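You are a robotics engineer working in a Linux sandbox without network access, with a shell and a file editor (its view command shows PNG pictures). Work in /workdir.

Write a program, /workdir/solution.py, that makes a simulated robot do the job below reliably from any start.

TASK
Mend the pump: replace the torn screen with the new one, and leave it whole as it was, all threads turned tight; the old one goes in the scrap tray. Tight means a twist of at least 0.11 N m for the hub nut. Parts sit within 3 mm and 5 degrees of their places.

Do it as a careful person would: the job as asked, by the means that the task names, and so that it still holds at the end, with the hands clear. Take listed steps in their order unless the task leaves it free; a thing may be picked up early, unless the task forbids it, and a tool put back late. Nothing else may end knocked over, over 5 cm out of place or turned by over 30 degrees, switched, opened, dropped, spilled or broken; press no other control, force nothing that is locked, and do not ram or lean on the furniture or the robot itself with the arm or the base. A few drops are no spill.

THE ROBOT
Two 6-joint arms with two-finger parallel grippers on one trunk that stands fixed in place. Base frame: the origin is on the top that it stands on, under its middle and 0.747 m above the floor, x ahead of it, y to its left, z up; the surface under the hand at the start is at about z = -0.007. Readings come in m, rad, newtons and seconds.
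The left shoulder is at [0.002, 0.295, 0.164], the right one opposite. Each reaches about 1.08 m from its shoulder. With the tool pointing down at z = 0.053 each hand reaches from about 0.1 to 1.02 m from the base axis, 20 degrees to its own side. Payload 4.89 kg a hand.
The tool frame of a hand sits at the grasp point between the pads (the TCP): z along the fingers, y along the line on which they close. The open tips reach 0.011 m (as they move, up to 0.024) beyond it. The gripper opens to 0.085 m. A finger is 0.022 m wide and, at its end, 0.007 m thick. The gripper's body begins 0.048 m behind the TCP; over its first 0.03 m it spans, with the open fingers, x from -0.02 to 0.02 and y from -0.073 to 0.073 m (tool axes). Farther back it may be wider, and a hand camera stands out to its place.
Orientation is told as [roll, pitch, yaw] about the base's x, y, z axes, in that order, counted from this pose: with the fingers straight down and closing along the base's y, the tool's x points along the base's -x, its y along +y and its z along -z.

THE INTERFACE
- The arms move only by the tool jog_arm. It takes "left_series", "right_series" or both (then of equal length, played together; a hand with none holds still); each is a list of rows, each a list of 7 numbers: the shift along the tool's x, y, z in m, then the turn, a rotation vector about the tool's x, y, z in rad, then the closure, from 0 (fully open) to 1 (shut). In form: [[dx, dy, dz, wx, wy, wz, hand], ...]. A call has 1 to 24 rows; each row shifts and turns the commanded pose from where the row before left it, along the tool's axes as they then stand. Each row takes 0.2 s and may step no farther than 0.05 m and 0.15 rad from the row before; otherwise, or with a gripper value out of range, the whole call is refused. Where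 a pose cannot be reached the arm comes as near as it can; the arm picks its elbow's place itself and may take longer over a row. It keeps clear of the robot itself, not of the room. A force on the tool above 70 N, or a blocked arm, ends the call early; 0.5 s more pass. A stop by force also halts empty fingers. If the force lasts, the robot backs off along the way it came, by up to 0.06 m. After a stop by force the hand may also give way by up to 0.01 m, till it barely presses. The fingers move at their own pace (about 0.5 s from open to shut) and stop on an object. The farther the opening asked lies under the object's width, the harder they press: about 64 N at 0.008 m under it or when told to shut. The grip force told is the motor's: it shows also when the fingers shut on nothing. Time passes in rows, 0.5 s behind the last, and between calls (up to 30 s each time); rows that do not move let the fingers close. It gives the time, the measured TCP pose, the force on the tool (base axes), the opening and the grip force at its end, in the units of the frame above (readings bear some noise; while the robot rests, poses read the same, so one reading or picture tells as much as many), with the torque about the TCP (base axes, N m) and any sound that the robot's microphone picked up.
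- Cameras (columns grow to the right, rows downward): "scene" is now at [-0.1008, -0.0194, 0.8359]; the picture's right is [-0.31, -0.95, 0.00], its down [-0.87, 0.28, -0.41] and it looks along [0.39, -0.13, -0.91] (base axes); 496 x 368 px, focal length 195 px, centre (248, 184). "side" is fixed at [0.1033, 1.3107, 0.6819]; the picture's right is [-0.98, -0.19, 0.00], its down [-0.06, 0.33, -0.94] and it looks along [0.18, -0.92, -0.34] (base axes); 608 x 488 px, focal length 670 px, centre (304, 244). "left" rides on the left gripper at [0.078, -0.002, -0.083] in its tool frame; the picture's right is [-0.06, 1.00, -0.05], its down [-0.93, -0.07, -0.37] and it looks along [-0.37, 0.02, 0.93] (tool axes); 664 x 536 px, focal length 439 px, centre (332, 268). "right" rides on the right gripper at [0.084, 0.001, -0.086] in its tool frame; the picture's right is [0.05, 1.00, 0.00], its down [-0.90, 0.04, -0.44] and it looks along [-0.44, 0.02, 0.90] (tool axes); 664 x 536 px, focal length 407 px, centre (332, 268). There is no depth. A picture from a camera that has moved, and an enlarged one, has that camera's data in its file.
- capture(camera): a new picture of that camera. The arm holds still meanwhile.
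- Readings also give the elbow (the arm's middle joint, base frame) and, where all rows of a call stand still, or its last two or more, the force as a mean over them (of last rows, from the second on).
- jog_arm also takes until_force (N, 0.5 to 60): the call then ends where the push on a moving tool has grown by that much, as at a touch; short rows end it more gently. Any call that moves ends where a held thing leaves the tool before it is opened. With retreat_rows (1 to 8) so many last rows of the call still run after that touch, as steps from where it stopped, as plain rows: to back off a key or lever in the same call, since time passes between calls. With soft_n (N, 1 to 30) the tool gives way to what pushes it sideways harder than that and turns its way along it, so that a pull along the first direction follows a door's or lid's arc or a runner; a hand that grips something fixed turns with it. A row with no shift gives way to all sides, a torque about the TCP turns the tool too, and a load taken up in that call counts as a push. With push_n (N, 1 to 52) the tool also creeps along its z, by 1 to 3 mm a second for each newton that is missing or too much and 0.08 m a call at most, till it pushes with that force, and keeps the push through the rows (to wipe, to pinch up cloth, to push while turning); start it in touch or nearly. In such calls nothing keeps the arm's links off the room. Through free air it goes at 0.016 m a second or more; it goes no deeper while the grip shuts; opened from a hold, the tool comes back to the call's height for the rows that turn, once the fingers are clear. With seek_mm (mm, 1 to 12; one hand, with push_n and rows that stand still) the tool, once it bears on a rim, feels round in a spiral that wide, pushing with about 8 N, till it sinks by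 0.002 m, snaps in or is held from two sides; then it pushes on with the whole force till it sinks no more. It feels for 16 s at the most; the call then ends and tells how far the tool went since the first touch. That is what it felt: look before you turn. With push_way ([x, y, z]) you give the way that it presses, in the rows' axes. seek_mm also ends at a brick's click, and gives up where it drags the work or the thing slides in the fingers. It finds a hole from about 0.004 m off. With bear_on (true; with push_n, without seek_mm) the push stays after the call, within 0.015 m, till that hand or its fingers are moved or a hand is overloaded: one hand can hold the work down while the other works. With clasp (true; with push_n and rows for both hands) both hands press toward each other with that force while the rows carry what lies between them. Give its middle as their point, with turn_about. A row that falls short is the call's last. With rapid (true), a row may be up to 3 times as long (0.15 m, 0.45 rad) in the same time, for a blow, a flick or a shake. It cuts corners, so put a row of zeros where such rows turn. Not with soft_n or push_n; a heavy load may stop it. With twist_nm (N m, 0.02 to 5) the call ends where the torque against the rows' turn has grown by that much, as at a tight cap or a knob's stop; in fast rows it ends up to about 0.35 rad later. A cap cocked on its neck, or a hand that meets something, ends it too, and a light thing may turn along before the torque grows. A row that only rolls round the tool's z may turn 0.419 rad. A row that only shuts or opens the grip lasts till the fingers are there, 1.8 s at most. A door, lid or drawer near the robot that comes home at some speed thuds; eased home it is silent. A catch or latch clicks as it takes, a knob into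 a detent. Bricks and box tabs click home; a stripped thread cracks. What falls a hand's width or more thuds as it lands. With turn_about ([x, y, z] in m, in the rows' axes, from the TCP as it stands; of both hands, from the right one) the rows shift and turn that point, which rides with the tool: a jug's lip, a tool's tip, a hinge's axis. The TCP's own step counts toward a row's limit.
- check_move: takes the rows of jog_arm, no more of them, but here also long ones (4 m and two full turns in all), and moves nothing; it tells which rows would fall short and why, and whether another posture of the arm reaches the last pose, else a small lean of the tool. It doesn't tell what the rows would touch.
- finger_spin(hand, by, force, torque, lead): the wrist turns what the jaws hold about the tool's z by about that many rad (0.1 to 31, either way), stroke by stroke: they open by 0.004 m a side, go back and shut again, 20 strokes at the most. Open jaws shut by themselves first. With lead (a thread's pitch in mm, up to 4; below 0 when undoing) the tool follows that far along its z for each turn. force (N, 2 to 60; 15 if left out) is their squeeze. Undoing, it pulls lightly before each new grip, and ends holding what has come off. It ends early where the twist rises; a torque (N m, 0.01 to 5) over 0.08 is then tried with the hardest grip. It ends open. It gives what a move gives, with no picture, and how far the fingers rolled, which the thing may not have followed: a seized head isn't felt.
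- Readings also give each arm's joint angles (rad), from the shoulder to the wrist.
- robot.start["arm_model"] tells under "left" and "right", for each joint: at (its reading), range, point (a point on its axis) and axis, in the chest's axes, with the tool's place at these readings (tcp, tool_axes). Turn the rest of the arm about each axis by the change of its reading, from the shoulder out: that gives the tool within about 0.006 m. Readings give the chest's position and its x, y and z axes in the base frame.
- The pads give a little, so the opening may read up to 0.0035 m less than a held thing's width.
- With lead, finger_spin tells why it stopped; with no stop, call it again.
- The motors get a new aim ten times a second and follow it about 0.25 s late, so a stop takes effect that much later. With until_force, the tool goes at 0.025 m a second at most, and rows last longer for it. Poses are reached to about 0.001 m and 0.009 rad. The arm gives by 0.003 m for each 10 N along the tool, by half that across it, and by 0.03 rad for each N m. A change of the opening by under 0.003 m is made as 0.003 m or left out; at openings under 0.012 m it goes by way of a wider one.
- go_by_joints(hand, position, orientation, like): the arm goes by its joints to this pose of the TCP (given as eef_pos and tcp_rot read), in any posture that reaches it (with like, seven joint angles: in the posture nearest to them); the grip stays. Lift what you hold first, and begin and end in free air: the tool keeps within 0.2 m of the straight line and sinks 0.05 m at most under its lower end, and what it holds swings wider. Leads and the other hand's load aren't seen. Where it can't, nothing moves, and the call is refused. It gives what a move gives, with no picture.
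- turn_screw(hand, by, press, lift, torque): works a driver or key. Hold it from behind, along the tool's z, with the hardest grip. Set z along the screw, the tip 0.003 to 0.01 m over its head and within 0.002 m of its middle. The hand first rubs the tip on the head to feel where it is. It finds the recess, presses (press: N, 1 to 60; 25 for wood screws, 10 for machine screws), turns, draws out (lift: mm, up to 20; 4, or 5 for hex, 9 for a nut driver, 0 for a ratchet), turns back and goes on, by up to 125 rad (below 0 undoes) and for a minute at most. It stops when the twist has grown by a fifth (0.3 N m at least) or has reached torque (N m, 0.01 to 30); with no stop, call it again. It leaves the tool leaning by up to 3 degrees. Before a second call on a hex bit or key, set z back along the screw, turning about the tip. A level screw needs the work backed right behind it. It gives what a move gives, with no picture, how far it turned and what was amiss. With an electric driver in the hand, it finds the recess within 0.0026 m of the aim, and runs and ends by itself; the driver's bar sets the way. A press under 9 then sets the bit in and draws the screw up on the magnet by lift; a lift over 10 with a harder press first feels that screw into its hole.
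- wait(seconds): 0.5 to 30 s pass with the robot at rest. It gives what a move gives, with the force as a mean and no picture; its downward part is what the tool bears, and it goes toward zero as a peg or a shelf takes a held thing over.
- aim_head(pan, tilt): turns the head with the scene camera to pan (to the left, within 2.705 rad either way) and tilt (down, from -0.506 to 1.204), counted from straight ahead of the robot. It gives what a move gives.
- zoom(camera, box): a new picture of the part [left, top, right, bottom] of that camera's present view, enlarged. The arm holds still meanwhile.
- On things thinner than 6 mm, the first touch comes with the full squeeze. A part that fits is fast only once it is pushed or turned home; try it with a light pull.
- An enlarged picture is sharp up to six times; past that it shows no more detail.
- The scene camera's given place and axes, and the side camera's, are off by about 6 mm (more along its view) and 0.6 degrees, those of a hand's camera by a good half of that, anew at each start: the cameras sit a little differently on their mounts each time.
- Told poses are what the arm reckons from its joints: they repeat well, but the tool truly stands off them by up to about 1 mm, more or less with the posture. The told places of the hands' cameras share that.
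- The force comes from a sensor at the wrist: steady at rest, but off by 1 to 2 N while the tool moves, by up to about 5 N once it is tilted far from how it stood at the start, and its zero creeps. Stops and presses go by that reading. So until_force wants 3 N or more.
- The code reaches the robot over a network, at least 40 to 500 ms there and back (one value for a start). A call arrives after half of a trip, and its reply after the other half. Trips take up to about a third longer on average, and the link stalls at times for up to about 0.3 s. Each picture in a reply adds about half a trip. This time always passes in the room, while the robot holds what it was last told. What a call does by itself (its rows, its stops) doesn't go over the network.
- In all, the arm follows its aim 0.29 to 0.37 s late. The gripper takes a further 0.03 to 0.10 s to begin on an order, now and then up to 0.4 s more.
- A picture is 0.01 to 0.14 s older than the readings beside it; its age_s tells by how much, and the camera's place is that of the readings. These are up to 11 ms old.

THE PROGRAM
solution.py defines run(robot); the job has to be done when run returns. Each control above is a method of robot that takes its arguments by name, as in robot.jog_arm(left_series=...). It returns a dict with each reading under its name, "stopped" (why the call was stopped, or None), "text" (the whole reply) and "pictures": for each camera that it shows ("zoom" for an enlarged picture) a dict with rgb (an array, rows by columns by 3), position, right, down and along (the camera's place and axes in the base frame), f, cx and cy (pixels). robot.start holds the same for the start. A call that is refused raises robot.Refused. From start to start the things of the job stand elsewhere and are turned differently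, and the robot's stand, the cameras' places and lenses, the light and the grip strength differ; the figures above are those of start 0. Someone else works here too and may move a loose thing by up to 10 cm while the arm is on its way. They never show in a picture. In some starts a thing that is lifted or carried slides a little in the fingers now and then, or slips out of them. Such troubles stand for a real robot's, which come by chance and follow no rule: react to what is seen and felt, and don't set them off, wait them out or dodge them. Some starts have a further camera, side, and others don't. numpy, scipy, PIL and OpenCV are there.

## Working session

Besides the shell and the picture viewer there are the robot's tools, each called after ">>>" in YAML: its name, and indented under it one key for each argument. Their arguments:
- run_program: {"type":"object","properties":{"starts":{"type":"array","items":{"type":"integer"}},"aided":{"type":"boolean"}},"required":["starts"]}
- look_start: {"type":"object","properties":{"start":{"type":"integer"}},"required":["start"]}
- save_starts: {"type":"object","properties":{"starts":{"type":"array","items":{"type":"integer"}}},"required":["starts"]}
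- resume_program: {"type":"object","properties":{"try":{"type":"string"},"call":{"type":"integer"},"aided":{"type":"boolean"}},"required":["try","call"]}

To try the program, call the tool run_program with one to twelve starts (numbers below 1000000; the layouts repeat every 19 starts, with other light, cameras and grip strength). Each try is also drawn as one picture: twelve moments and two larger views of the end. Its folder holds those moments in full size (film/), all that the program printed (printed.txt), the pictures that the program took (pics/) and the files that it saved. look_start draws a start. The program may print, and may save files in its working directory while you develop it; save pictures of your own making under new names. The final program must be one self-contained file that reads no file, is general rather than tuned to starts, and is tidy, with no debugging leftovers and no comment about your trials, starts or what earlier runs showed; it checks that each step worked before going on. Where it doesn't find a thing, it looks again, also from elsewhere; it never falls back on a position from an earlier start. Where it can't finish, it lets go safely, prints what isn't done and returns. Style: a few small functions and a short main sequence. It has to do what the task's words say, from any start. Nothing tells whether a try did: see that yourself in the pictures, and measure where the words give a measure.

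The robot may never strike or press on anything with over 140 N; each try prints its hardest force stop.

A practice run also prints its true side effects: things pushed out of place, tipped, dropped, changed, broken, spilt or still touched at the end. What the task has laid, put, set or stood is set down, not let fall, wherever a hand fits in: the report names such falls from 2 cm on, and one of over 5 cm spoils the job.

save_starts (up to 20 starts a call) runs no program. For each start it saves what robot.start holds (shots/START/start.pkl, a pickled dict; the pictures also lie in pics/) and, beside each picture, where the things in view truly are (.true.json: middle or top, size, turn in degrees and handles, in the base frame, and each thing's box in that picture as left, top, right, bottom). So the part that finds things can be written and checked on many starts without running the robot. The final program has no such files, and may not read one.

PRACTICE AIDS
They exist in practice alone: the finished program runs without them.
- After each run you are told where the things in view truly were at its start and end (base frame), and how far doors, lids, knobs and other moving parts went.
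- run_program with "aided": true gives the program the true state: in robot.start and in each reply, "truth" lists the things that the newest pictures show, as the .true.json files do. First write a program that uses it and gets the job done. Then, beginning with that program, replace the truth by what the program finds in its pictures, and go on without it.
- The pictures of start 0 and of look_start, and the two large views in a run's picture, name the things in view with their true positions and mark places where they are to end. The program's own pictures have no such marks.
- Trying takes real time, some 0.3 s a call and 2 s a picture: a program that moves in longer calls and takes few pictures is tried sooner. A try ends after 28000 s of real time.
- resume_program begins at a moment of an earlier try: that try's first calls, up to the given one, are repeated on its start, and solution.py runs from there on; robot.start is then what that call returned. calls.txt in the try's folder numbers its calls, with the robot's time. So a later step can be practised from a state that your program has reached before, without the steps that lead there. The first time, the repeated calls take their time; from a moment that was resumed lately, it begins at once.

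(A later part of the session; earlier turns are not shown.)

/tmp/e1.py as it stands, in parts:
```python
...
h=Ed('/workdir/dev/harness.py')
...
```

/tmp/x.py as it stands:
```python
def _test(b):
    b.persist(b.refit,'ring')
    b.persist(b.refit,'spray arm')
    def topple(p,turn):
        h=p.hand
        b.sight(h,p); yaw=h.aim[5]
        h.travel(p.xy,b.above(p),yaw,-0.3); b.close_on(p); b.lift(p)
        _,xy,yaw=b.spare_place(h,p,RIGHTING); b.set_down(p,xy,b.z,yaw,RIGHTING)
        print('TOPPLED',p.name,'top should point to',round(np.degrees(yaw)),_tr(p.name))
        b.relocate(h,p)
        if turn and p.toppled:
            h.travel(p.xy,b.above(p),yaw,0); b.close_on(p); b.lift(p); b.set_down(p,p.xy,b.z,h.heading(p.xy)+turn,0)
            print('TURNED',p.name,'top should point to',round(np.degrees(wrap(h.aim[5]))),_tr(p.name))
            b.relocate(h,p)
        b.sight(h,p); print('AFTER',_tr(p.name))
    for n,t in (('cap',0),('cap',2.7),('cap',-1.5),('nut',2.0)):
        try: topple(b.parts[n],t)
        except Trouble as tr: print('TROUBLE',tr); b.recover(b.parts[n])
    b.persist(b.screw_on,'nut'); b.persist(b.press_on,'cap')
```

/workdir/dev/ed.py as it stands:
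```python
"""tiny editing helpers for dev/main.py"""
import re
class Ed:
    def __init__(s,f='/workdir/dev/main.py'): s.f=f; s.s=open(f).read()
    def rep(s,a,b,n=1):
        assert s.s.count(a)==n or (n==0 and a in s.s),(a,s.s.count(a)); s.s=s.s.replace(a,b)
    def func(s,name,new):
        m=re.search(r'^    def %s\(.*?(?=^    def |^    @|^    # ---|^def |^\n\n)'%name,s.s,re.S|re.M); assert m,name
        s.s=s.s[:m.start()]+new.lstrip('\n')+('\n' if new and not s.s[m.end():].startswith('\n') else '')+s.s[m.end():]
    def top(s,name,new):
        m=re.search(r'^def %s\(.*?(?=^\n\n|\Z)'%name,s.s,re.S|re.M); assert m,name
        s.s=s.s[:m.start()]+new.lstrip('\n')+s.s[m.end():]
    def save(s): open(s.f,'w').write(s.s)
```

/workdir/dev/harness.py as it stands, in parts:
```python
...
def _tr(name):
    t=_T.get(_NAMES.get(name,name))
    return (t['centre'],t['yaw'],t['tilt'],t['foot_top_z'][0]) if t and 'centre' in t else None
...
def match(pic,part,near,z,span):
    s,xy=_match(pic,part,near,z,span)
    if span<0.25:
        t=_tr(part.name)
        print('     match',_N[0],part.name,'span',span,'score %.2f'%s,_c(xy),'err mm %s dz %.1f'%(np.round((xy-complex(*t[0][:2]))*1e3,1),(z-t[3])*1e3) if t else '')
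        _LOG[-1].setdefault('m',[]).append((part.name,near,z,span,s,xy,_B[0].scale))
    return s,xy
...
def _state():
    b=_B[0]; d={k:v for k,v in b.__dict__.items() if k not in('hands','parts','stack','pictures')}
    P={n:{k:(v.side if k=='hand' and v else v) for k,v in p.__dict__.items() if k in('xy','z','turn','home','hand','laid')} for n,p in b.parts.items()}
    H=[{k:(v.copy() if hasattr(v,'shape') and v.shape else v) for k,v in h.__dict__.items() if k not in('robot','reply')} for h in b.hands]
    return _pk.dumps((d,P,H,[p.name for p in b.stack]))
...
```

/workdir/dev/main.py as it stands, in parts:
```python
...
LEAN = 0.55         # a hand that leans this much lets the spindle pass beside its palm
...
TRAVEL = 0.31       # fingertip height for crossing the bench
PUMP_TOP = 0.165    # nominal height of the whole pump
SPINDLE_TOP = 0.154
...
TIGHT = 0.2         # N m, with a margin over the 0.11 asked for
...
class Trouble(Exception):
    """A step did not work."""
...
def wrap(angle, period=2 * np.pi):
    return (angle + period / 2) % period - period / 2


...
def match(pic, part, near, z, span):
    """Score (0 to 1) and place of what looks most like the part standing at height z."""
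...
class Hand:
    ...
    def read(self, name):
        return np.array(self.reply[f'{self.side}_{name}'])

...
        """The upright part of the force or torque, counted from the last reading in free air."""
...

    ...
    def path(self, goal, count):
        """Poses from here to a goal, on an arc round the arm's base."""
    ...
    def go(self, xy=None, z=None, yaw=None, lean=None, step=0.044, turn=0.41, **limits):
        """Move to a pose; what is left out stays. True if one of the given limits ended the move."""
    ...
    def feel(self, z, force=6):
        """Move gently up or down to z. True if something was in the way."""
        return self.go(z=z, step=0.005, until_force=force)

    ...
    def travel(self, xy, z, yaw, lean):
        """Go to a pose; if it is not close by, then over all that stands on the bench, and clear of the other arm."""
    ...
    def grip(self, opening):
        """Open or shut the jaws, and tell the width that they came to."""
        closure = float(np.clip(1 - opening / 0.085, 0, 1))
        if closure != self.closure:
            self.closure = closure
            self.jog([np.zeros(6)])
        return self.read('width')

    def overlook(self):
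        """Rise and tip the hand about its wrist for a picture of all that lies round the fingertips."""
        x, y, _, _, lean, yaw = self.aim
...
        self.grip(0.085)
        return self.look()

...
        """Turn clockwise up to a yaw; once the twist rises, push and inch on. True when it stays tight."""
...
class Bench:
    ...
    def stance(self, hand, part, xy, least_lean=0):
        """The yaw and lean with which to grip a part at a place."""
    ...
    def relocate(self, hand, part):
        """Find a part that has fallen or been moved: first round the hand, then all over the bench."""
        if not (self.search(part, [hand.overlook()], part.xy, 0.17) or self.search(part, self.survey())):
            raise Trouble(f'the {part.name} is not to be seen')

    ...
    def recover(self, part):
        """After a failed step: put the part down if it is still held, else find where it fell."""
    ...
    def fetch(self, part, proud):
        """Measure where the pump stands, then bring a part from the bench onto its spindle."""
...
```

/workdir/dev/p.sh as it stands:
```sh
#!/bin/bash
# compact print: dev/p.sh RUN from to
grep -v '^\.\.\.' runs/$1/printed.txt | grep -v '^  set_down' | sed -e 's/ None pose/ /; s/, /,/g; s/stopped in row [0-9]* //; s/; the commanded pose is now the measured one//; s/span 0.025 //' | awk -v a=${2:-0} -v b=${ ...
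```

```bash
cd /workdir && python3 - <<'EOF'
import sys; sys.path.insert(0,'dev')
from ed import Ed
e=Ed()
e.rep("""        for part in self.stack:
            part.xy, part.z, part.hand = self.pump, self.z + part.seat, near
""","""        for part in self.stack:
            part.xy, part.z, part.hand = self.pump, self.z + part.seat, near
        new.z = self.z
""")
e.rep("""        self.lean = LEAN if self.radius > 0.05 else 0
""","""        self.lean = LEAN if self.radius > 0.05 else 0
        self.least_score = 0.45 if self.colour in ('white', 'any') else 0.3
""")
e.rep("""            if score > 0.3:
                part.xy = found""","""            if score > part.least_score:
                part.xy = found""")
e.rep("if score > 0.3 and abs(found - expected) < 0.006:","if score > part.least_score and abs(found - expected) < 0.006:")
e.func('find_fallen','''
    def find_fallen(self, part):
        """See whether a part that has slipped out has dropped onto the spindle or lies on the bench."""
        part.xy, part.z = complex(*part.hand.aim[:2]), self.z + part.seat
        over_pump = abs(part.xy - self.pump) < 0.05
        if over_pump and match(part.hand.overlook(), part, self.pump, part.z, 0.01)[0] > part.least_score:
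            self.stack.append(part)
        else:
            part.z = self.z
            self.relocate(part.hand, part)
''')
e.rep("""    def pose(self):
""","""    def borne(self, name):
        \"\"\"The upright part of the force or torque, counted from the last reading in free air.\"\"\"
        return self.read(name)[2] - self.unloaded[f'{self.side}_{name}'][2]

    def pose(self):
""")
e.rep("self.robot, self.side, self.reply = robot, side, robot.start\n","self.robot, self.side = robot, side\n        self.reply = self.unloaded = robot.start\n")
e.rep("""        hand.grip(part.width + 0.016)
        if hand.feel(""","""        hand.grip(part.width + 0.016)
        hand.unloaded = hand.reply
        if hand.feel(""")
e.rep("def twist(self, end, pace, slack):","def twist(self, end, pace):")
e.rep("self.read('torque')[2] > slack + 0.06","self.borne('torque') > 0.06")
e.rep("self.read('torque')[2] > slack + TIGHT","self.borne('torque') > TIGHT")
e.rep("        slack = hand.read('contact_force')[2]\n","",2)
e.rep("pull = slack - hand.read('contact_force')[2]","pull = -hand.borne('contact_force')")
e.rep("hand.read('contact_force')[2] > slack - 3","hand.borne('contact_force') > -3")
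e.rep("seat, slack = self.z + nut.seat, hand.read('torque')[2]","seat = self.z + nut.seat")
e.rep("else 0.15, slack)","else 0.15)")
e.save()
EOF
grep -n slack dev/main.py; dev/p.sh 034_start52 200 260 200 | grep -vE 'turn|sil|match'; grep '== call' runs/034_start53/printed.txt
```

```text
     stroke 200 z 0.1504 F [-0.2,-0.1,-0.6] Tz 0.0 w 0.0304 ([0.277,0.149,0.149],-51.0,0,0.141)
     stroke 206 z 0.1512 F [-0.1,-0.3,-0.4] Tz -0.01 w 0.0304 ([0.277,0.149,0.149],-141.0,0,0.142)
     stroke 212 z 0.1514 F [-0.2,-0.3,-0.7] Tz 0.0 w 0.0304 ([0.277,0.149,0.148],129.0,0,0.141)
nut: the jaws lost the nut
  let_go 218 nut left  [0.2769,0.1495,0.1838,0.002,-0.003,-2.862] F [0.0,-0.1,-0.5] Tz -0.02 w 0.0469 0.0 ([0.277,0.153,0.146],127.0,0,0.139)
  spare_place 218 nut left cost 0.33 (0.2400,0.6800) 0.97
  spare_place 218 nut right cost 0.15 (0.4600,-0.2600) 0.38
  touch 230  left 0.15297704761531747 pose [0.2717,0.1552,0.1836,0.0,0.002,-0.661] F [-0.3,0.0,-0.6] Tz -0.01 w 0.0175 0.0 
    feel 236  left False pose [0.2754,0.1531,0.1418,-0.002,0.004,-0.52] F [-0.3,0.1,-0.2] Tz 0.01 w 0.0458 0.2 
  close_on 237 nut left  [0.2754,0.1532,0.142,0.003,-0.003,-0.52] F [-0.2,0.0,0.3] Tz 0.0 w 0.0304 60.9 ([0.276,0.153,0.146],127.0,0,0.139)
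    feel 243  left False pose [0.2761,0.1523,0.1541,0.0,0.0,1.857] F [0.1,0.0,-0.4] Tz -0.01 w 0.0304 60.5 
     stroke 243 z 0.1541 F [0.1,0.0,-0.4] Tz -0.01 w 0.0304 ([0.276,0.153,0.158],-96.0,1,0.151)
    feel 245  left False pose [0.276,0.1525,0.169,0.0,0.0,1.857] F [-0.2,-0.4,-0.4] Tz -0.02 w 0.0304 61.1 
  lift 246 nut left  [0.2751,0.153,0.3097,0.0,0.0,1.857] F [-0.2,-0.5,-0.8] Tz -0.01 w 0.0304 60.3 ([0.275,0.153,0.314],-96.0,0,0.306)
  spare_place 246 nut left cost 0.33 (0.2400,0.6800) 0.97
    feel 250  left True pose [0.2401,0.6806,0.0032,0.005,0.002,0.97] F [0.3,0.7,1.0] Tz 0.01 w 0.0304 60.5 
  let_go 252 nut left  [0.2401,0.6798,0.0506,0.005,0.0,0.97] F [-0.1,-0.4,-0.4] Tz -0.02 w 0.0465 0.2 ([0.24,0.681,0.007],-147.0,0,0.0)
== call 252 t 394.9 take_off ('spray arm',)
  spare_place 252 spray arm left cost 0.62 (0.4300,0.6300) 0.87
  spare_place 252 spray arm right cost 0.16 (0.4600,-0.2900) 0.31
== call 70 t 130.1 pull_off ('cap',)
== call 101 t 188.4 unscrew ('nut',)
== call 177 t 336.0 take_off ('spray arm',)
== call 195 t 376.1 take_off ('ring',)
== call 212 t 414.5 take_off ('guard',)
== call 231 t 456.6 scrap ('torn screen',)
== call 264 t 518.1 refit ('new screen',)
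== call 292 t 580.4 refit ('guard',)
== call 321 t 637.1 refit ('ring',)
== call 339 t 672.8 refit ('spray arm',)
== call 363 t 716.5 screw_on ('nut',)
== call 493 t 959.8 press_on ('cap',)
```

```bash
cd /workdir && grep -c borne dev/main.py && cat > dev/x_drop.py <<'EOF'
def _test(b):
    p=b.stack[-1]; h=p.hand; rng=np.random.default_rng(SEED)
    class Done(Exception): pass
    def lift(part):
        if part in b.stack: b.stack.remove(part)
        dz=rng.uniform(0.04,0.13); h.go(z=h.aim[2]+dz,step=0.01); h.grip(part.width+0.004); h.robot.wait(seconds=1)
        h.overlook()
        t=_tr(part.name); print('DROPPED',part.name,'%.3f'%dz,'off %.3f'%abs(complex(*t[0][:2])-b.pump),t)
        raise Done
    for k in range(8):
        b.lift=lift; b.choose_hand=lambda part:None
        try: ({'cap':b.pull_off,'nut':b.unscrew}.get(p.name,b.take_off) if k==0 else b.take_off)(p)
        except Done: pass
        del b.lift
        b.recover(p)
        b.fetch(p,0.017)
EOF
(echo SEED=1; cat dev/x_drop.py) > dev/x.py; python3 dev/mk.py 034_start53 195 1 dev/x.py; ls runs | tail -1
```

```text
5
034_start53
```

>>> resume_program:
  try: "034_start53"
  call: 195
  aided: true

```text
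start 53: the program ran to its end; ended at 610 s after 145 calls; force stops 0; side effects: wash bearing was dropped, not set down; picture: runs/035_start53/film.png
truly, at the start (base frame, m): pump housing middle [0.315, -0.096, 0.086], turned -63.0 degrees; new screen middle [0.301, -0.335, 0.009], turned 57.0 degrees; filter guard middle [0.314, -0.096, 0.095], turned -63.0 degrees; spray arm middle [0.314, -0.096, 0.131], turned -63.0 degrees; hub nut middle [0.314, -0.096, 0.15], turned -63.0 degrees; spindle cap middle [0.314, -0.096, 0.173], turned -63.0 degrees; torn screen middle [0.314, -0.096, 0.074], turned -63.0 degrees; scrap tray top [0.238, 0.157, 0.003], turned -94.0 degrees; leaflet middle [0.574, -0.122, 0.126], turned -102.0 degrees
truly, at the end (base frame, m): pump housing middle [0.315, -0.096, 0.086], turned -63.0 degrees; new screen middle [0.301, -0.335, 0.009], turned 57.0 degrees; filter guard middle [0.314, -0.096, 0.095], turned -63.0 degrees; bearing ring middle [0.314, -0.097, 0.113], turned -2.0 degrees; spray arm middle [0.491, -0.622, 0.01], turned 134.0 degrees; hub nut middle [0.34, -0.591, 0.007], turned -54.0 degrees; spindle cap middle [0.43, -0.481, 0.01], turned -125.0 degrees; torn screen middle [0.314, -0.096, 0.074], turned -63.0 degrees; scrap tray top [0.238, 0.157, 0.003], turned -94.0 degrees; leaflet middle [0.574, -0.122, 0.126], turned -102.0 degrees
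```

```bash
cd /workdir && grep -E 'DROPPED|Trouble|span 0.01|PRESS' runs/035_start53/printed.txt | cut -c1-170; python3 dev/mk.py 034_start53 70 1 dev/x.py
```

```text
DROPPED ring 0.086 off 0.002 ([0.313, -0.096, 0.113], -29.0, 0, 0.105)
     match 215 ring span 0.01 score 0.61 (0.3121,-0.0970) err mm (-0.9-1j) dz -0.3
DROPPED ring 0.126 off 0.001 ([0.313, -0.096, 0.113], -26.0, 0, 0.105)
     match 232 ring span 0.01 score 0.60 (0.3119,-0.0974) err mm (-1.1-1.4j) dz -0.3
DROPPED ring 0.053 off 0.002 ([0.313, -0.096, 0.113], -37.0, 0, 0.105)
     match 249 ring span 0.01 score 0.59 (0.3117,-0.0979) err mm (-1.3-1.9j) dz -0.3
DROPPED ring 0.125 off 0.002 ([0.313, -0.096, 0.113], -15.0, 0, 0.105)
     match 267 ring span 0.01 score 0.61 (0.3120,-0.0971) err mm (-1-1.1j) dz -0.3
DROPPED ring 0.068 off 0.001 ([0.313, -0.096, 0.113], -15.0, 0, 0.105)
     match 286 ring span 0.01 score 0.60 (0.3119,-0.0974) err mm (-1.1-1.4j) dz -0.3
DROPPED ring 0.078 off 0.002 ([0.313, -0.096, 0.113], -7.0, 0, 0.105)
     match 305 ring span 0.01 score 0.56 (0.3118,-0.0973) err mm (-1.2-1.3j) dz -0.3
DROPPED ring 0.114 off 0.003 ([0.314, -0.096, 0.113], 0.0, 0, 0.105)
     match 323 ring span 0.01 score 0.61 (0.3122,-0.0969) err mm (-1.8-0.9j) dz -0.3
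DROPPED ring 0.077 off 0.002 ([0.314, -0.097, 0.113], -2.0, 0, 0.105)
     match 340 ring span 0.01 score 0.62 (0.3124,-0.0979) err mm (-1.6-0.9j) dz -0.3
```

>>> resume_program:
  try: "034_start53"
  call: 70
  aided: true

```text
start 53: the program ran to its end; ended at 368 s after 161 calls; force stops 0; side effects: wash cap was dropped, not set down; picture: runs/036_start53/film.png
truly, at the start (base frame, m): pump housing middle [0.315, -0.096, 0.086], turned -63.0 degrees; new screen middle [0.301, -0.335, 0.009], turned 57.0 degrees; filter guard middle [0.314, -0.096, 0.095], turned -63.0 degrees; spray arm middle [0.314, -0.096, 0.131], turned -63.0 degrees; hub nut middle [0.314, -0.096, 0.15], turned -63.0 degrees; spindle cap middle [0.314, -0.096, 0.173], turned -63.0 degrees; torn screen middle [0.314, -0.096, 0.074], turned -63.0 degrees; scrap tray top [0.238, 0.157, 0.003], turned -94.0 degrees; leaflet middle [0.574, -0.122, 0.126], turned -102.0 degrees
truly, at the end (base frame, m): pump housing middle [0.315, -0.096, 0.086], turned -63.0 degrees; new screen middle [0.301, -0.335, 0.009], turned 57.0 degrees; filter guard middle [0.314, -0.096, 0.095], turned -63.0 degrees; spray arm middle [0.313, -0.096, 0.131], turned -63.0 degrees; hub nut middle [0.314, -0.096, 0.15], turned -63.0 degrees; spindle cap middle [0.314, -0.096, 0.174], turned -63.0 degrees; torn screen middle [0.314, -0.096, 0.074], turned -63.0 degrees; scrap tray top [0.238, 0.157, 0.003], turned -94.0 degrees; leaflet middle [0.574, -0.122, 0.126], turned -102.0 degrees
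```

```bash
cd /workdir && grep -E 'DROPPED|Trouble|span 0.01|PRESS' runs/036_start53/printed.txt | cut -c1-170; python3 dev/mk.py 034_start53 101 1 dev/x.py
```

```text
DROPPED cap 0.086 off 0.001 ([0.314, -0.096, 0.174], -67.0, 0, 0.163)
     match 103 cap span 0.01 score 0.63 (0.3127,-0.0963) err mm (-1.3-0.3j) dz -2.1
DROPPED cap 0.126 off 0.001 ([0.313, -0.096, 0.174], -77.0, 0, 0.163)
     match 120 cap span 0.01 score 0.62 (0.3122,-0.0964) err mm (-0.8-0.4j) dz -2.1
DROPPED cap 0.053 off 0.001 ([0.313, -0.096, 0.174], -76.0, 0, 0.163)
     match 139 cap span 0.01 score 0.62 (0.3122,-0.0962) err mm (-0.8-0.2j) dz -2.1
DROPPED cap 0.125 off 0.001 ([0.314, -0.096, 0.174], -73.0, 0, 0.163)
     match 157 cap span 0.01 score 0.62 (0.3130,-0.0965) err mm (-1-0.5j) dz -2.1
DROPPED cap 0.068 off 0.000 ([0.314, -0.096, 0.174], -69.0, 0, 0.163)
     match 176 cap span 0.01 score 0.62 (0.3125,-0.0962) err mm (-1.5-0.2j) dz -2.1
DROPPED cap 0.078 off 0.001 ([0.313, -0.096, 0.174], -76.0, 0, 0.163)
     match 194 cap span 0.01 score 0.64 (0.3123,-0.0963) err mm (-0.7-0.3j) dz -2.1
DROPPED cap 0.114 off 0.001 ([0.314, -0.096, 0.174], -74.0, 0, 0.163)
     match 212 cap span 0.01 score 0.63 (0.3127,-0.0967) err mm (-1.3-0.7j) dz -2.1
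DROPPED cap 0.077 off 0.000 ([0.314, -0.096, 0.174], -63.0, 0, 0.163)
     match 231 cap span 0.01 score 0.62 (0.3125,-0.0966) err mm (-1.5-0.6j) dz -2.1
```

>>> resume_program:
  try: "034_start53"
  call: 101
  aided: true

```text
start 53: the program crashed; ended at 349 s after 90 calls; force stops 0; side effects: wash nut was dropped, not set down; picture: runs/037_start53/film.png
truly, at the start (base frame, m): pump housing middle [0.315, -0.096, 0.086], turned -63.0 degrees; new screen middle [0.301, -0.335, 0.009], turned 57.0 degrees; filter guard middle [0.314, -0.096, 0.095], turned -63.0 degrees; spray arm middle [0.314, -0.096, 0.131], turned -63.0 degrees; hub nut middle [0.314, -0.096, 0.15], turned -63.0 degrees; spindle cap middle [0.314, -0.096, 0.173], turned -63.0 degrees; torn screen middle [0.314, -0.096, 0.074], turned -63.0 degrees; scrap tray top [0.238, 0.157, 0.003], turned -94.0 degrees; leaflet middle [0.574, -0.122, 0.126], turned -102.0 degrees
truly, at the end (base frame, m): pump housing middle [0.315, -0.096, 0.086], turned -63.0 degrees; new screen middle [0.301, -0.335, 0.009], turned 57.0 degrees; filter guard middle [0.314, -0.096, 0.095], turned -62.0 degrees; bearing ring middle [0.314, -0.096, 0.113], turned -61.0 degrees; spray arm middle [0.314, -0.096, 0.131], turned -58.0 degrees; hub nut middle [0.32, -0.132, 0.147], turned -131.0 degrees; spindle cap middle [0.43, -0.481, 0.01], turned -125.0 degrees; torn screen middle [0.314, -0.096, 0.074], turned -63.0 degrees; scrap tray top [0.238, 0.157, 0.003], turned -94.0 degrees; leaflet middle [0.574, -0.122, 0.126], turned -102.0 degrees; scrap tray middle [0.238, 0.157, 0.012], turned -94.0 degrees
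                                                                                                                                                                                                                                                                                                                                                                                                                                                                                                                                                                                                                                                                                                                                                                   
Traceback (most recent call last):
  File "solution.py", line 1045, in run
    try: _run(_Robot(robot))
         ~~~~^^^^^^^^^^^^^^^
  File "solution.py", line 1063, in _run
    _test(b)
    ~~~~~^^^
  File "solution.py", line 1082, in _test
    b.fetch(p,0.017)
    ~~~~~~~^^^^^^^^^
  File "solution.py", line 874, in fetch
    self.grasp(part)
    ~~~~~~~~~~^^^^^^
  File "solution.py", line 656, in grasp
    self.sight(part.hand, part)
    ~~~~~~~~~~^^^^^^^^^^^^^^^^^
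  File "solution.py", line 635, in sight
    self.relocate(hand, part)
    ~~~~~~~~~~~~~^^^^^^^^^^^^
  File "solution.py", line 602, in relocate
    if not (self.search(part, [hand.overlook()], part.xy, 0.17) or self.search(part, self.survey())):
                               ~~~~~~~~~~~~~^^
  File "solution.py", line 364, in overlook
    self.travel(complex(x, y) + tip_to_wrist(lean, yaw) / 2, TRAVEL + 0.04, yaw, lean / 2)
    ~~~~~~~~~~~^^^^^^^^^^^^^^^^^^^^^^^^^^^^^^^^^^^^^^^^^^^^^^^^^^^^^^^^^^^^^^^^^^^^^^^^^^^
  File "solution.py", line 351, in travel
    self.settle(xy, z, yaw, lean)
    ~~~~~~~~~~~^^^^^^^^^^^^^^^^^^
  File "solution.py", line 334, in settle
    self.go(xy, z, yaw, lean)
    ~~~~~~~^^^^^^^^^^^^^^^^^^
  File "solution.py", line 324, in go
    stopped = self.jog(self.rows_to(goal, step, turn), **limits)
  File "solution.py", line 296, in jog
    raise Trouble(stop or f'the {self.side} hand cannot reach its goal')
<run_path>.Trouble: stopped in row 3 (right hand): the held thing left the tool; the commanded pose is now the measured one
```

```bash
cd /workdir && grep -E 'DROPPED|Trouble|span 0.01|PRESS' runs/037_start53/printed.txt | cut -c1-170
```

```text
DROPPED nut 0.086 off 0.036 ([0.316, -0.133, 0.147], -135.0, 170, 0.134)
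     match 179 nut span 0.01 score 0.04 (0.3112,-0.1065) err mm (-4.8+26.5j) dz 7.4
    raise Trouble(stop or f'the {self.side} hand cannot reach its goal')
<run_path>.Trouble: stopped in row 3 (right hand): the held thing left the tool; the commanded pose is now the measured one
```

```bash
cd /workdir && dev/p.sh 037_start53 175 999 200 | grep -v '^ *$' | head -30
```

```text
  let_go 177 nut right  [0.3123,-0.0975,0.3504,0.004,0.002,2.93] F [-0.3,-0.7,0.6] Tz -0.02 w 0.0493 0.0 ([0.316,-0.133,0.147],-135.0,170,0.134)
     match 179 nut span 0.01 score 0.04 (0.3112,-0.1065) err mm (-4.8+26.5j) dz 7.4
     match 180 nut span 0.17 score 0.52 (0.2800,-0.1470) err mm (-36-14j) dz -135.1
  search 180 nut right True (0.2800,-0.1470) toppled 0 ([0.316,-0.133,0.147],-135.0,170,0.134)
  find_fallen 180 nut right  [0.3123,-0.0975,0.3503,0.004,0.002,2.93] F [-0.2,-0.1,0.4] Tz -0.02 w 0.0853 0.1 ([0.316,-0.133,0.147],-135.0,170,0.134)
     match 184 spray arm score 0.48 (0.3126,-0.0972) err mm (-0.4-1.2j) dz -0.4
     turn spray arm -62.7 err 0.3
     match 190 nut score -0.00 (0.2561,-0.1709) err mm (-60.9-36.9j) dz -133.1
   | STOP 191 (right hand): the held thing left the tool
FINAL housing moved 0.0 mm 0 deg; cap(402,-162.9,-62,0) nut(36,-8.2,-68,170) spray arm(1,-0.3,5,0) ring(1,-0.4,2,0) guard(1,0.2,1,0) new screen(239,-65.2,120,0)
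END t 348.9
Traceback (most recent call last):
  File "solution.py",line 1045,in run
    try: _run(_Robot(robot))
         ~~~~^^^^^^^^^^^^^^^
  File "solution.py",line 1063,in _run
    _test(b)
    ~~~~~^^^
  File "solution.py",line 1082,in _test
    b.fetch(p,0.017)
    ~~~~~~~^^^^^^^^^
  File "solution.py",line 874,in fetch
    self.grasp(part)
    ~~~~~~~~~~^^^^^^
  File "solution.py",line 656,in grasp
    self.sight(part.hand,part)
```

```bash
cd /workdir && python3 - <<'EOF'
import sys; sys.path.insert(0,'dev')
from ed import Ed
e=Ed()
e.func('find_fallen','''
    def search_pump(self, part):
        """Note where and how high two views agree that a part lies on the pump. False if they do not."""
        hand, pictures = part.hand, []
        for swing in (-1, 1):
            hand.travel(self.pump, TRAVEL, np.angle(self.pump - hand.base) + swing, 0)
            pictures.append(hand.overlook())
        fits = []
        for z in self.z + np.arange(0.05, SPINDLE_TOP * self.scale, 0.002):
            scores, places = zip(*(match(pic, part, self.pump, z, 0.1) for pic in pictures))
            if min(scores) > part.least_score and abs(places[0] - places[1]) < 0.002:
                fits.append((abs(places[0] - places[1]), z, np.mean(places)))
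        if fits:
            _, part.z, part.xy = min(fits)
        return bool(fits)

    def find_fallen(self, part):
        """See whether a part that has slipped out lies on the bench, on the pump or on its spindle."""
        part.xy, part.z, part.laid = complex(*part.hand.aim[:2]), self.z, False
        if abs(part.xy - self.pump) > 0.1 or not self.search_pump(part):
            self.relocate(part.hand, part)
        elif abs(part.xy - self.pump) < 0.006:
            self.stack.append(part)
''')
e.func('above','''
    def above(self, part):
        """A height at which the fingers are clear of a part, and of the spindle if it lies on the pump."""
        if part in self.stack or part.z > self.z + 0.04:
            return self.z + PUMP_TOP * self.scale + 0.015
        return part.z + 0.05
''')
e.save()
EOF
sed -i 's/        b.fetch(p,0.017)/        b.persist(lambda q:b.fetch(q,0.017),p.name)/' dev/x.py; python3 dev/mk.py 034_start53 101 1 dev/x.py
```

```text
(no output)
```

>>> resume_program:
  try: "034_start53"
  call: 101
  aided: true

```text
start 53: the program crashed; ended at 343 s after 84 calls; force stops 0; side effects: wash nut was dropped, not set down; picture: runs/038_start53/film.png
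truly, at the start (base frame, m): pump housing middle [0.315, -0.096, 0.086], turned -63.0 degrees; new screen middle [0.301, -0.335, 0.009], turned 57.0 degrees; filter guard middle [0.314, -0.096, 0.095], turned -63.0 degrees; spray arm middle [0.314, -0.096, 0.131], turned -63.0 degrees; hub nut middle [0.314, -0.096, 0.15], turned -63.0 degrees; spindle cap middle [0.314, -0.096, 0.173], turned -63.0 degrees; torn screen middle [0.314, -0.096, 0.074], turned -63.0 degrees; scrap tray top [0.238, 0.157, 0.003], turned -94.0 degrees; leaflet middle [0.574, -0.122, 0.126], turned -102.0 degrees
truly, at the end (base frame, m): pump housing middle [0.314, -0.096, 0.086], turned -63.0 degrees; new screen middle [0.301, -0.335, 0.009], turned 57.0 degrees; filter guard middle [0.313, -0.096, 0.095], turned -63.0 degrees; spray arm middle [0.313, -0.096, 0.131], turned -63.0 degrees; hub nut middle [0.313, -0.096, 0.157], turned 156.0 degrees; torn screen middle [0.313, -0.096, 0.074], turned -63.0 degrees; scrap tray top [0.238, 0.157, 0.003], turned -94.0 degrees; leaflet middle [0.574, -0.122, 0.126], turned -102.0 degrees
                                                                                                                                                                                                                                                                                                                                                                                                                                                                                                                                                                                                                                                                                                                                                                                                                                                                                                                                                                                                                                                                                                                                                                                                                                                                                                      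                                                                                                                                                                                                                                                                                        
Traceback (most recent call last):
  File "solution.py", line 1060, in run
    try: _run(_Robot(robot))
         ~~~~^^^^^^^^^^^^^^^
  File "solution.py", line 1078, in _run
    _test(b)
    ~~~~~^^^
  File "solution.py", line 1097, in _test
    b.persist(lambda q:b.fetch(q,0.017),p.name)
    ~~~~~~~~~^^^^^^^^^^^^^^^^^^^^^^^^^^^^^^^^^^
  File "solution.py", line 1032, in g
    if name=='persist': _STATES[_N[0]]=_state(); print('== call',_N[0],'t',_CLK[0],a[0].__name__,a[1:])
                                       ~~~~~~^^
  File "solution.py", line 1025, in _state
    return _pk.dumps((d,P,H,[p.name for p in b.stack]))
           ~~~~~~~~~^^^^^^^^^^^^^^^^^^^^^^^^^^^^^^^^^^^
AttributeError: Can't get local object '_test.<locals>.<lambda>'
```

```bash
cd /workdir && grep -E 'DROPPED|Trouble|find_fallen|PRESS|^nut|STOP|FINAL' runs/038_start53/printed.txt | cut -c1-200
```

```text
DROPPED nut 0.086 off 0.001 ([0.313, -0.096, 0.157], 156.0, 0, 0.149)
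  find_fallen 185 nut right None pose [0.3126, -0.0966, 0.3502, 0.005, 0.002, 1.911] F [-0.6, -0.3, 0.6] Tz -0.02 w 0.0853 0.1 ([0.313, -0.096, 0.157], 156.0, 0, 0.149)
FINAL housing moved 1.0 mm 0 deg; cap(402,-162.9,-62,0) nut(1,6.8,-141,0) spray arm(1,-0.3,0,0) guard(1,0.2,0,0) new screen(239,-65.2,120,0)
```

```bash
cd /workdir && sed -i "s/if k not in('hands','parts','stack','pictures')}/if k not in('hands','parts','stack','pictures') and not callable(v)}/; s/if k not in('robot','reply')}/if k not in('robot','reply','unloaded','load')}/" dev/harness.py && sed -i 's/h.go(z=h.aim\[2\]+dz,step=0.01);/h.go(z=h.aim[2]+dz,step=0.01); h.go(b.pump+0.003*np.exp(6.3j*rng.random()));/' dev/x.py && sed -i 's/    if span<0.25:/    if span<0.25 and span!=0.1:/' dev/harness.py && python3 dev/mk.py 034_start53 101 1 dev/x.py
```

```text
(no output)
```

>>> resume_program:
  try: "034_start53"
  call: 101
  aided: true

```text
start 53: the program crashed; ended at 546 s after 200 calls; force stops 6, the hardest at 194 N; side effects: wash pump is still touched; picture: runs/039_start53/film.png
truly, at the start (base frame, m): pump housing middle [0.315, -0.096, 0.086], turned -63.0 degrees; new screen middle [0.301, -0.335, 0.009], turned 57.0 degrees; filter guard middle [0.314, -0.096, 0.095], turned -63.0 degrees; spray arm middle [0.314, -0.096, 0.131], turned -63.0 degrees; hub nut middle [0.314, -0.096, 0.15], turned -63.0 degrees; spindle cap middle [0.314, -0.096, 0.173], turned -63.0 degrees; torn screen middle [0.314, -0.096, 0.074], turned -63.0 degrees; scrap tray top [0.238, 0.157, 0.003], turned -94.0 degrees; leaflet middle [0.574, -0.122, 0.126], turned -102.0 degrees
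truly, at the end (base frame, m): pump housing middle [0.313, -0.096, 0.086], turned -63.0 degrees; new screen middle [0.301, -0.335, 0.009], turned 57.0 degrees; filter guard middle [0.312, -0.096, 0.095], turned -63.0 degrees; spray arm middle [0.312, -0.096, 0.131], turned -24.0 degrees; hub nut middle [0.358, -0.096, 0.085], turned -5.0 degrees; torn screen middle [0.312, -0.096, 0.074], turned -63.0 degrees; scrap tray top [0.238, 0.157, 0.003], turned -94.0 degrees; leaflet middle [0.574, -0.122, 0.126], turned -102.0 degrees; scrap tray middle [0.238, 0.157, 0.012], turned -94.0 degrees
                                                                                                                                                                                                                                                                                                                                                                                                                                                                                                                                                                                                                                                                                                                                                                                                                                                                                                                                                                                                                                                                                                                                                                                                                                                                                                                                                                                                                                                                                                                                                                                                                                                                                                                                        
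Traceback (most recent call last):
  File "solution.py", line 1060, in run
    try: _run(_Robot(robot))
         ~~~~^^^^^^^^^^^^^^^
  File "solution.py", line 1078, in _run
    _test(b)
    ~~~~~^^^
  File "solution.py", line 1097, in _test
    b.persist(lambda q:b.fetch(q,0.017),p.name)
    ~~~~~~~~~^^^^^^^^^^^^^^^^^^^^^^^^^^^^^^^^^^
  File "solution.py", line 1033, in g
    t0=_time.process_time(); r=f(s,*a,**k)
                               ~^^^^^^^^^^
  File "solution.py", line 770, in persist
    raise Trouble(f'every try with the {name} failed')
<run_path>.Trouble: every try with the nut failed
```

```bash
cd /workdir && grep -E 'DROPPED|Trouble|search|PRESS|^nut|STOP|FINAL|close_on|stand_up' runs/039_start53/printed.txt | sed 's/, /,/g' | cut -c1-200
```

```text
  close_on 120 nut right None pose [0.3126,-0.0963,0.146,-0.002,0.002,0.892] F [-0.7,-1.0,3.6] Tz -0.01 w 0.0337 50.1 ([0.314,-0.096,0.15],-63.0,0,0.142)
DROPPED nut 0.086 off 0.138 ([0.441,-0.046,0.024],-132.0,157,0.008)
  search 187 nut right True (0.4304,-0.0491) toppled 0j ([0.441,-0.046,0.024],-132.0,157,0.008)
  close_on 200 nut right None pose [0.4308,-0.0497,0.0036,-0.002,0.55,1.615] F [0.6,-0.3,1.7] Tz 0.01 w 0.0333 50.6 ([0.432,-0.049,0.007],-156.0,180,-0.001)
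  close_on 219 nut right None pose [0.3123,-0.0967,0.1543,0.002,-0.009,0.771] F [-0.3,-0.5,1.0] Tz 0.0 w 0.0333 50.2 ([0.314,-0.096,0.158],157.0,180,0.15)
DROPPED nut 0.053 off 0.047 ([0.359,-0.097,0.085],-5.0,63,0.06)
  search 237 nut right False (0.3151,-0.0976) toppled 0j ([0.359,-0.097,0.085],-5.0,63,0.06)
  search 256 nut right True (0.3590,-0.1150) toppled 0 ([0.359,-0.097,0.085],-5.0,63,0.06)
   | STOP 263 stopped in row 6 (right hand): the force on the tool passed its limit at 83 N (the readings are from after the stop); the commanded pose is now the measured one
nut: stopped in row 6 (right hand): the force on the tool passed its limit at 83 N (the readings are from after the stop); the commanded pose is now the measured one
   | STOP 271 stopped in row 6 (right hand): the force on the tool passed its limit at 85 N (the readings are from after the stop); the commanded pose is now the measured one
nut: stopped in row 6 (right hand): the force on the tool passed its limit at 85 N (the readings are from after the stop); the commanded pose is now the measured one
   | STOP 279 stopped in row 6 (right hand): the force on the tool passed its limit at 113 N (the readings are from after the stop); the commanded pose is now the measured one
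nut: stopped in row 6 (right hand): the force on the tool passed its limit at 113 N (the readings are from after the stop); the commanded pose is now the measured one
   | STOP 286 stopped in row 6 (right hand): the force on the tool passed its limit at 133 N (the readings are from after the stop); the commanded pose is now the measured one
nut: stopped in row 6 (right hand): the force on the tool passed its limit at 133 N (the readings are from after the stop); the commanded pose is now the measured one
   | STOP 293 stopped in row 6 (right hand): the force on the tool passed its limit at 194 N (the readings are from after the stop); the commanded pose is now the measured one
nut: stopped in row 6 (right hand): the force on the tool passed its limit at 194 N (the readings are from after the stop); the commanded pose is now the measured one
   | STOP 301 stopped in row 6 (right hand): the force on the tool passed its limit at 127 N (the readings are from after the stop); the commanded pose is now the measured one
nut: stopped in row 6 (right hand): the force on the tool passed its limit at 127 N (the readings are from after the stop); the commanded pose is now the measured one
FINAL housing moved 2.0 mm 0 deg; cap(402,-162.9,-62,0) nut(45,-82.2,58,63) spray arm(1,-0.3,39,0) guard(1,0.2,0,0) new screen(239,-65.2,120,0)
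    raise Trouble(f'every try with the {name} failed')
<run_path>.Trouble: every try with the nut failed
```

```bash
cd /workdir && python3 - <<'EOF'
import sys; sys.path.insert(0,'dev')
from ed import Ed
e=Ed()
e.func('search_pump','')
e.func('find_fallen','''
    def find_fallen(self, part):
        """See whether a part that has slipped out has dropped onto the spindle or lies on the bench."""
        part.xy, part.z = complex(*part.hand.aim[:2]), self.z + part.seat
        over_pump = abs(part.xy - self.pump) < 0.05
        if over_pump and match(part.hand.overlook(), part, self.pump, part.z, 0.01)[0] > part.least_score:
            self.stack.append(part)
        else:
            part.z = self.z
            self.relocate(part.hand, part)
''')
e.func('above','''
    def above(self, part):
        """A height at which the fingers are clear of a part, and of the spindle that it sits on."""
        return self.z + PUMP_TOP * self.scale + 0.015 if part in self.stack else part.z + 0.05

    def hover(self, hand, part, rise, least_lean=0):
        """Bring the hand over a part, warily if the part does not lie where the robot put it."""
        hand.travel(part.xy, self.above(part) + rise, *self.stance(hand, part, part.xy, least_lean),
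                    wary=not part.laid and part not in self.stack)
''')
e.rep("hand.travel(part.xy, part.z + 0.08, *self.stance(hand, part, part.xy, LEAN))","self.hover(hand, part, 0.03, LEAN)")
e.rep("hand.travel(expected, self.above(part) + part.radius, *self.stance(hand, part, expected))","self.hover(hand, part, part.radius)")
e.rep("part.hand.travel(part.xy, self.above(part), *self.stance(part.hand, part, part.xy))","self.hover(part.hand, part, 0)")
e.rep("""            hand.travel(part.xy, self.above(part), ahead + np.clip(wrap(np.angle(-part.toppled) - ahead), -2.9, 2.9), 0)
""","""            yaw = ahead + np.clip(wrap(np.angle(-part.toppled) - ahead), -2.9, 2.9)
            hand.travel(part.xy, self.above(part), yaw, 0, wary=True)
""")
e.rep("def travel(self, xy, z, yaw, lean):","def travel(self, xy, z, yaw, lean, wary=False):")
e.rep("""        if z < TRAVEL or abs(z""","""        if wary and self.aim[2] > z + 0.1 and self.go(xy, z, yaw, lean, step=0.005, until_force=10):
            self.balk(f'something is in the way of the {self.side} hand')
        if z < TRAVEL or abs(z""")
e.rep('''    def shunned(self''','''    def balk(self, why):
        """Note that the hand cannot get to its goal, and end the step."""
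        self.blocked.append(self.goal)
        raise Trouble(why)

    def shunned(self''')
e.rep("""            if stop and limits and 'held thing' not in stop:
                return True
            if stop or 'out of reach' in text:
                self.aim = self.pose()
                if not stop:
                    self.blocked.append(self.goal)
                raise Trouble(stop or f'the {self.side} hand cannot reach its goal')
""","""            if stop and 'held thing' in stop:
                self.aim = self.pose()
                raise Trouble('it slipped out of the fingers')
            if stop and limits:
                return True
            if stop or 'out of reach' in text:
                self.aim = self.pose()
                self.balk(stop or f'the {self.side} hand cannot reach its goal')
""")
e.rep("""            hand.blocked.append(hand.aim)
            raise Trouble(f'something""","""            hand.balk(f'something""")
e.rep("""            hand.blocked.append(hand.aim)
            raise Trouble(f'the""","""            hand.balk(f'the""")
e.rep("""            fits = [fit for fit in fits if fit[0] <= 0.0012 and abs(others - fit[1]).min() > 0.015]
""","""            fits = [fit for fit in fits if fit[0] <= 0.0012 and abs(others - fit[1]).min() > 0.015
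                    and abs(fit[1] - self.pump) > self.parts['housing'].radius + 0.01]
""")
e.save()
EOF
cp dev/main.py dev/main_040.py; python3 dev/mk.py
```

```text
(no output)
```

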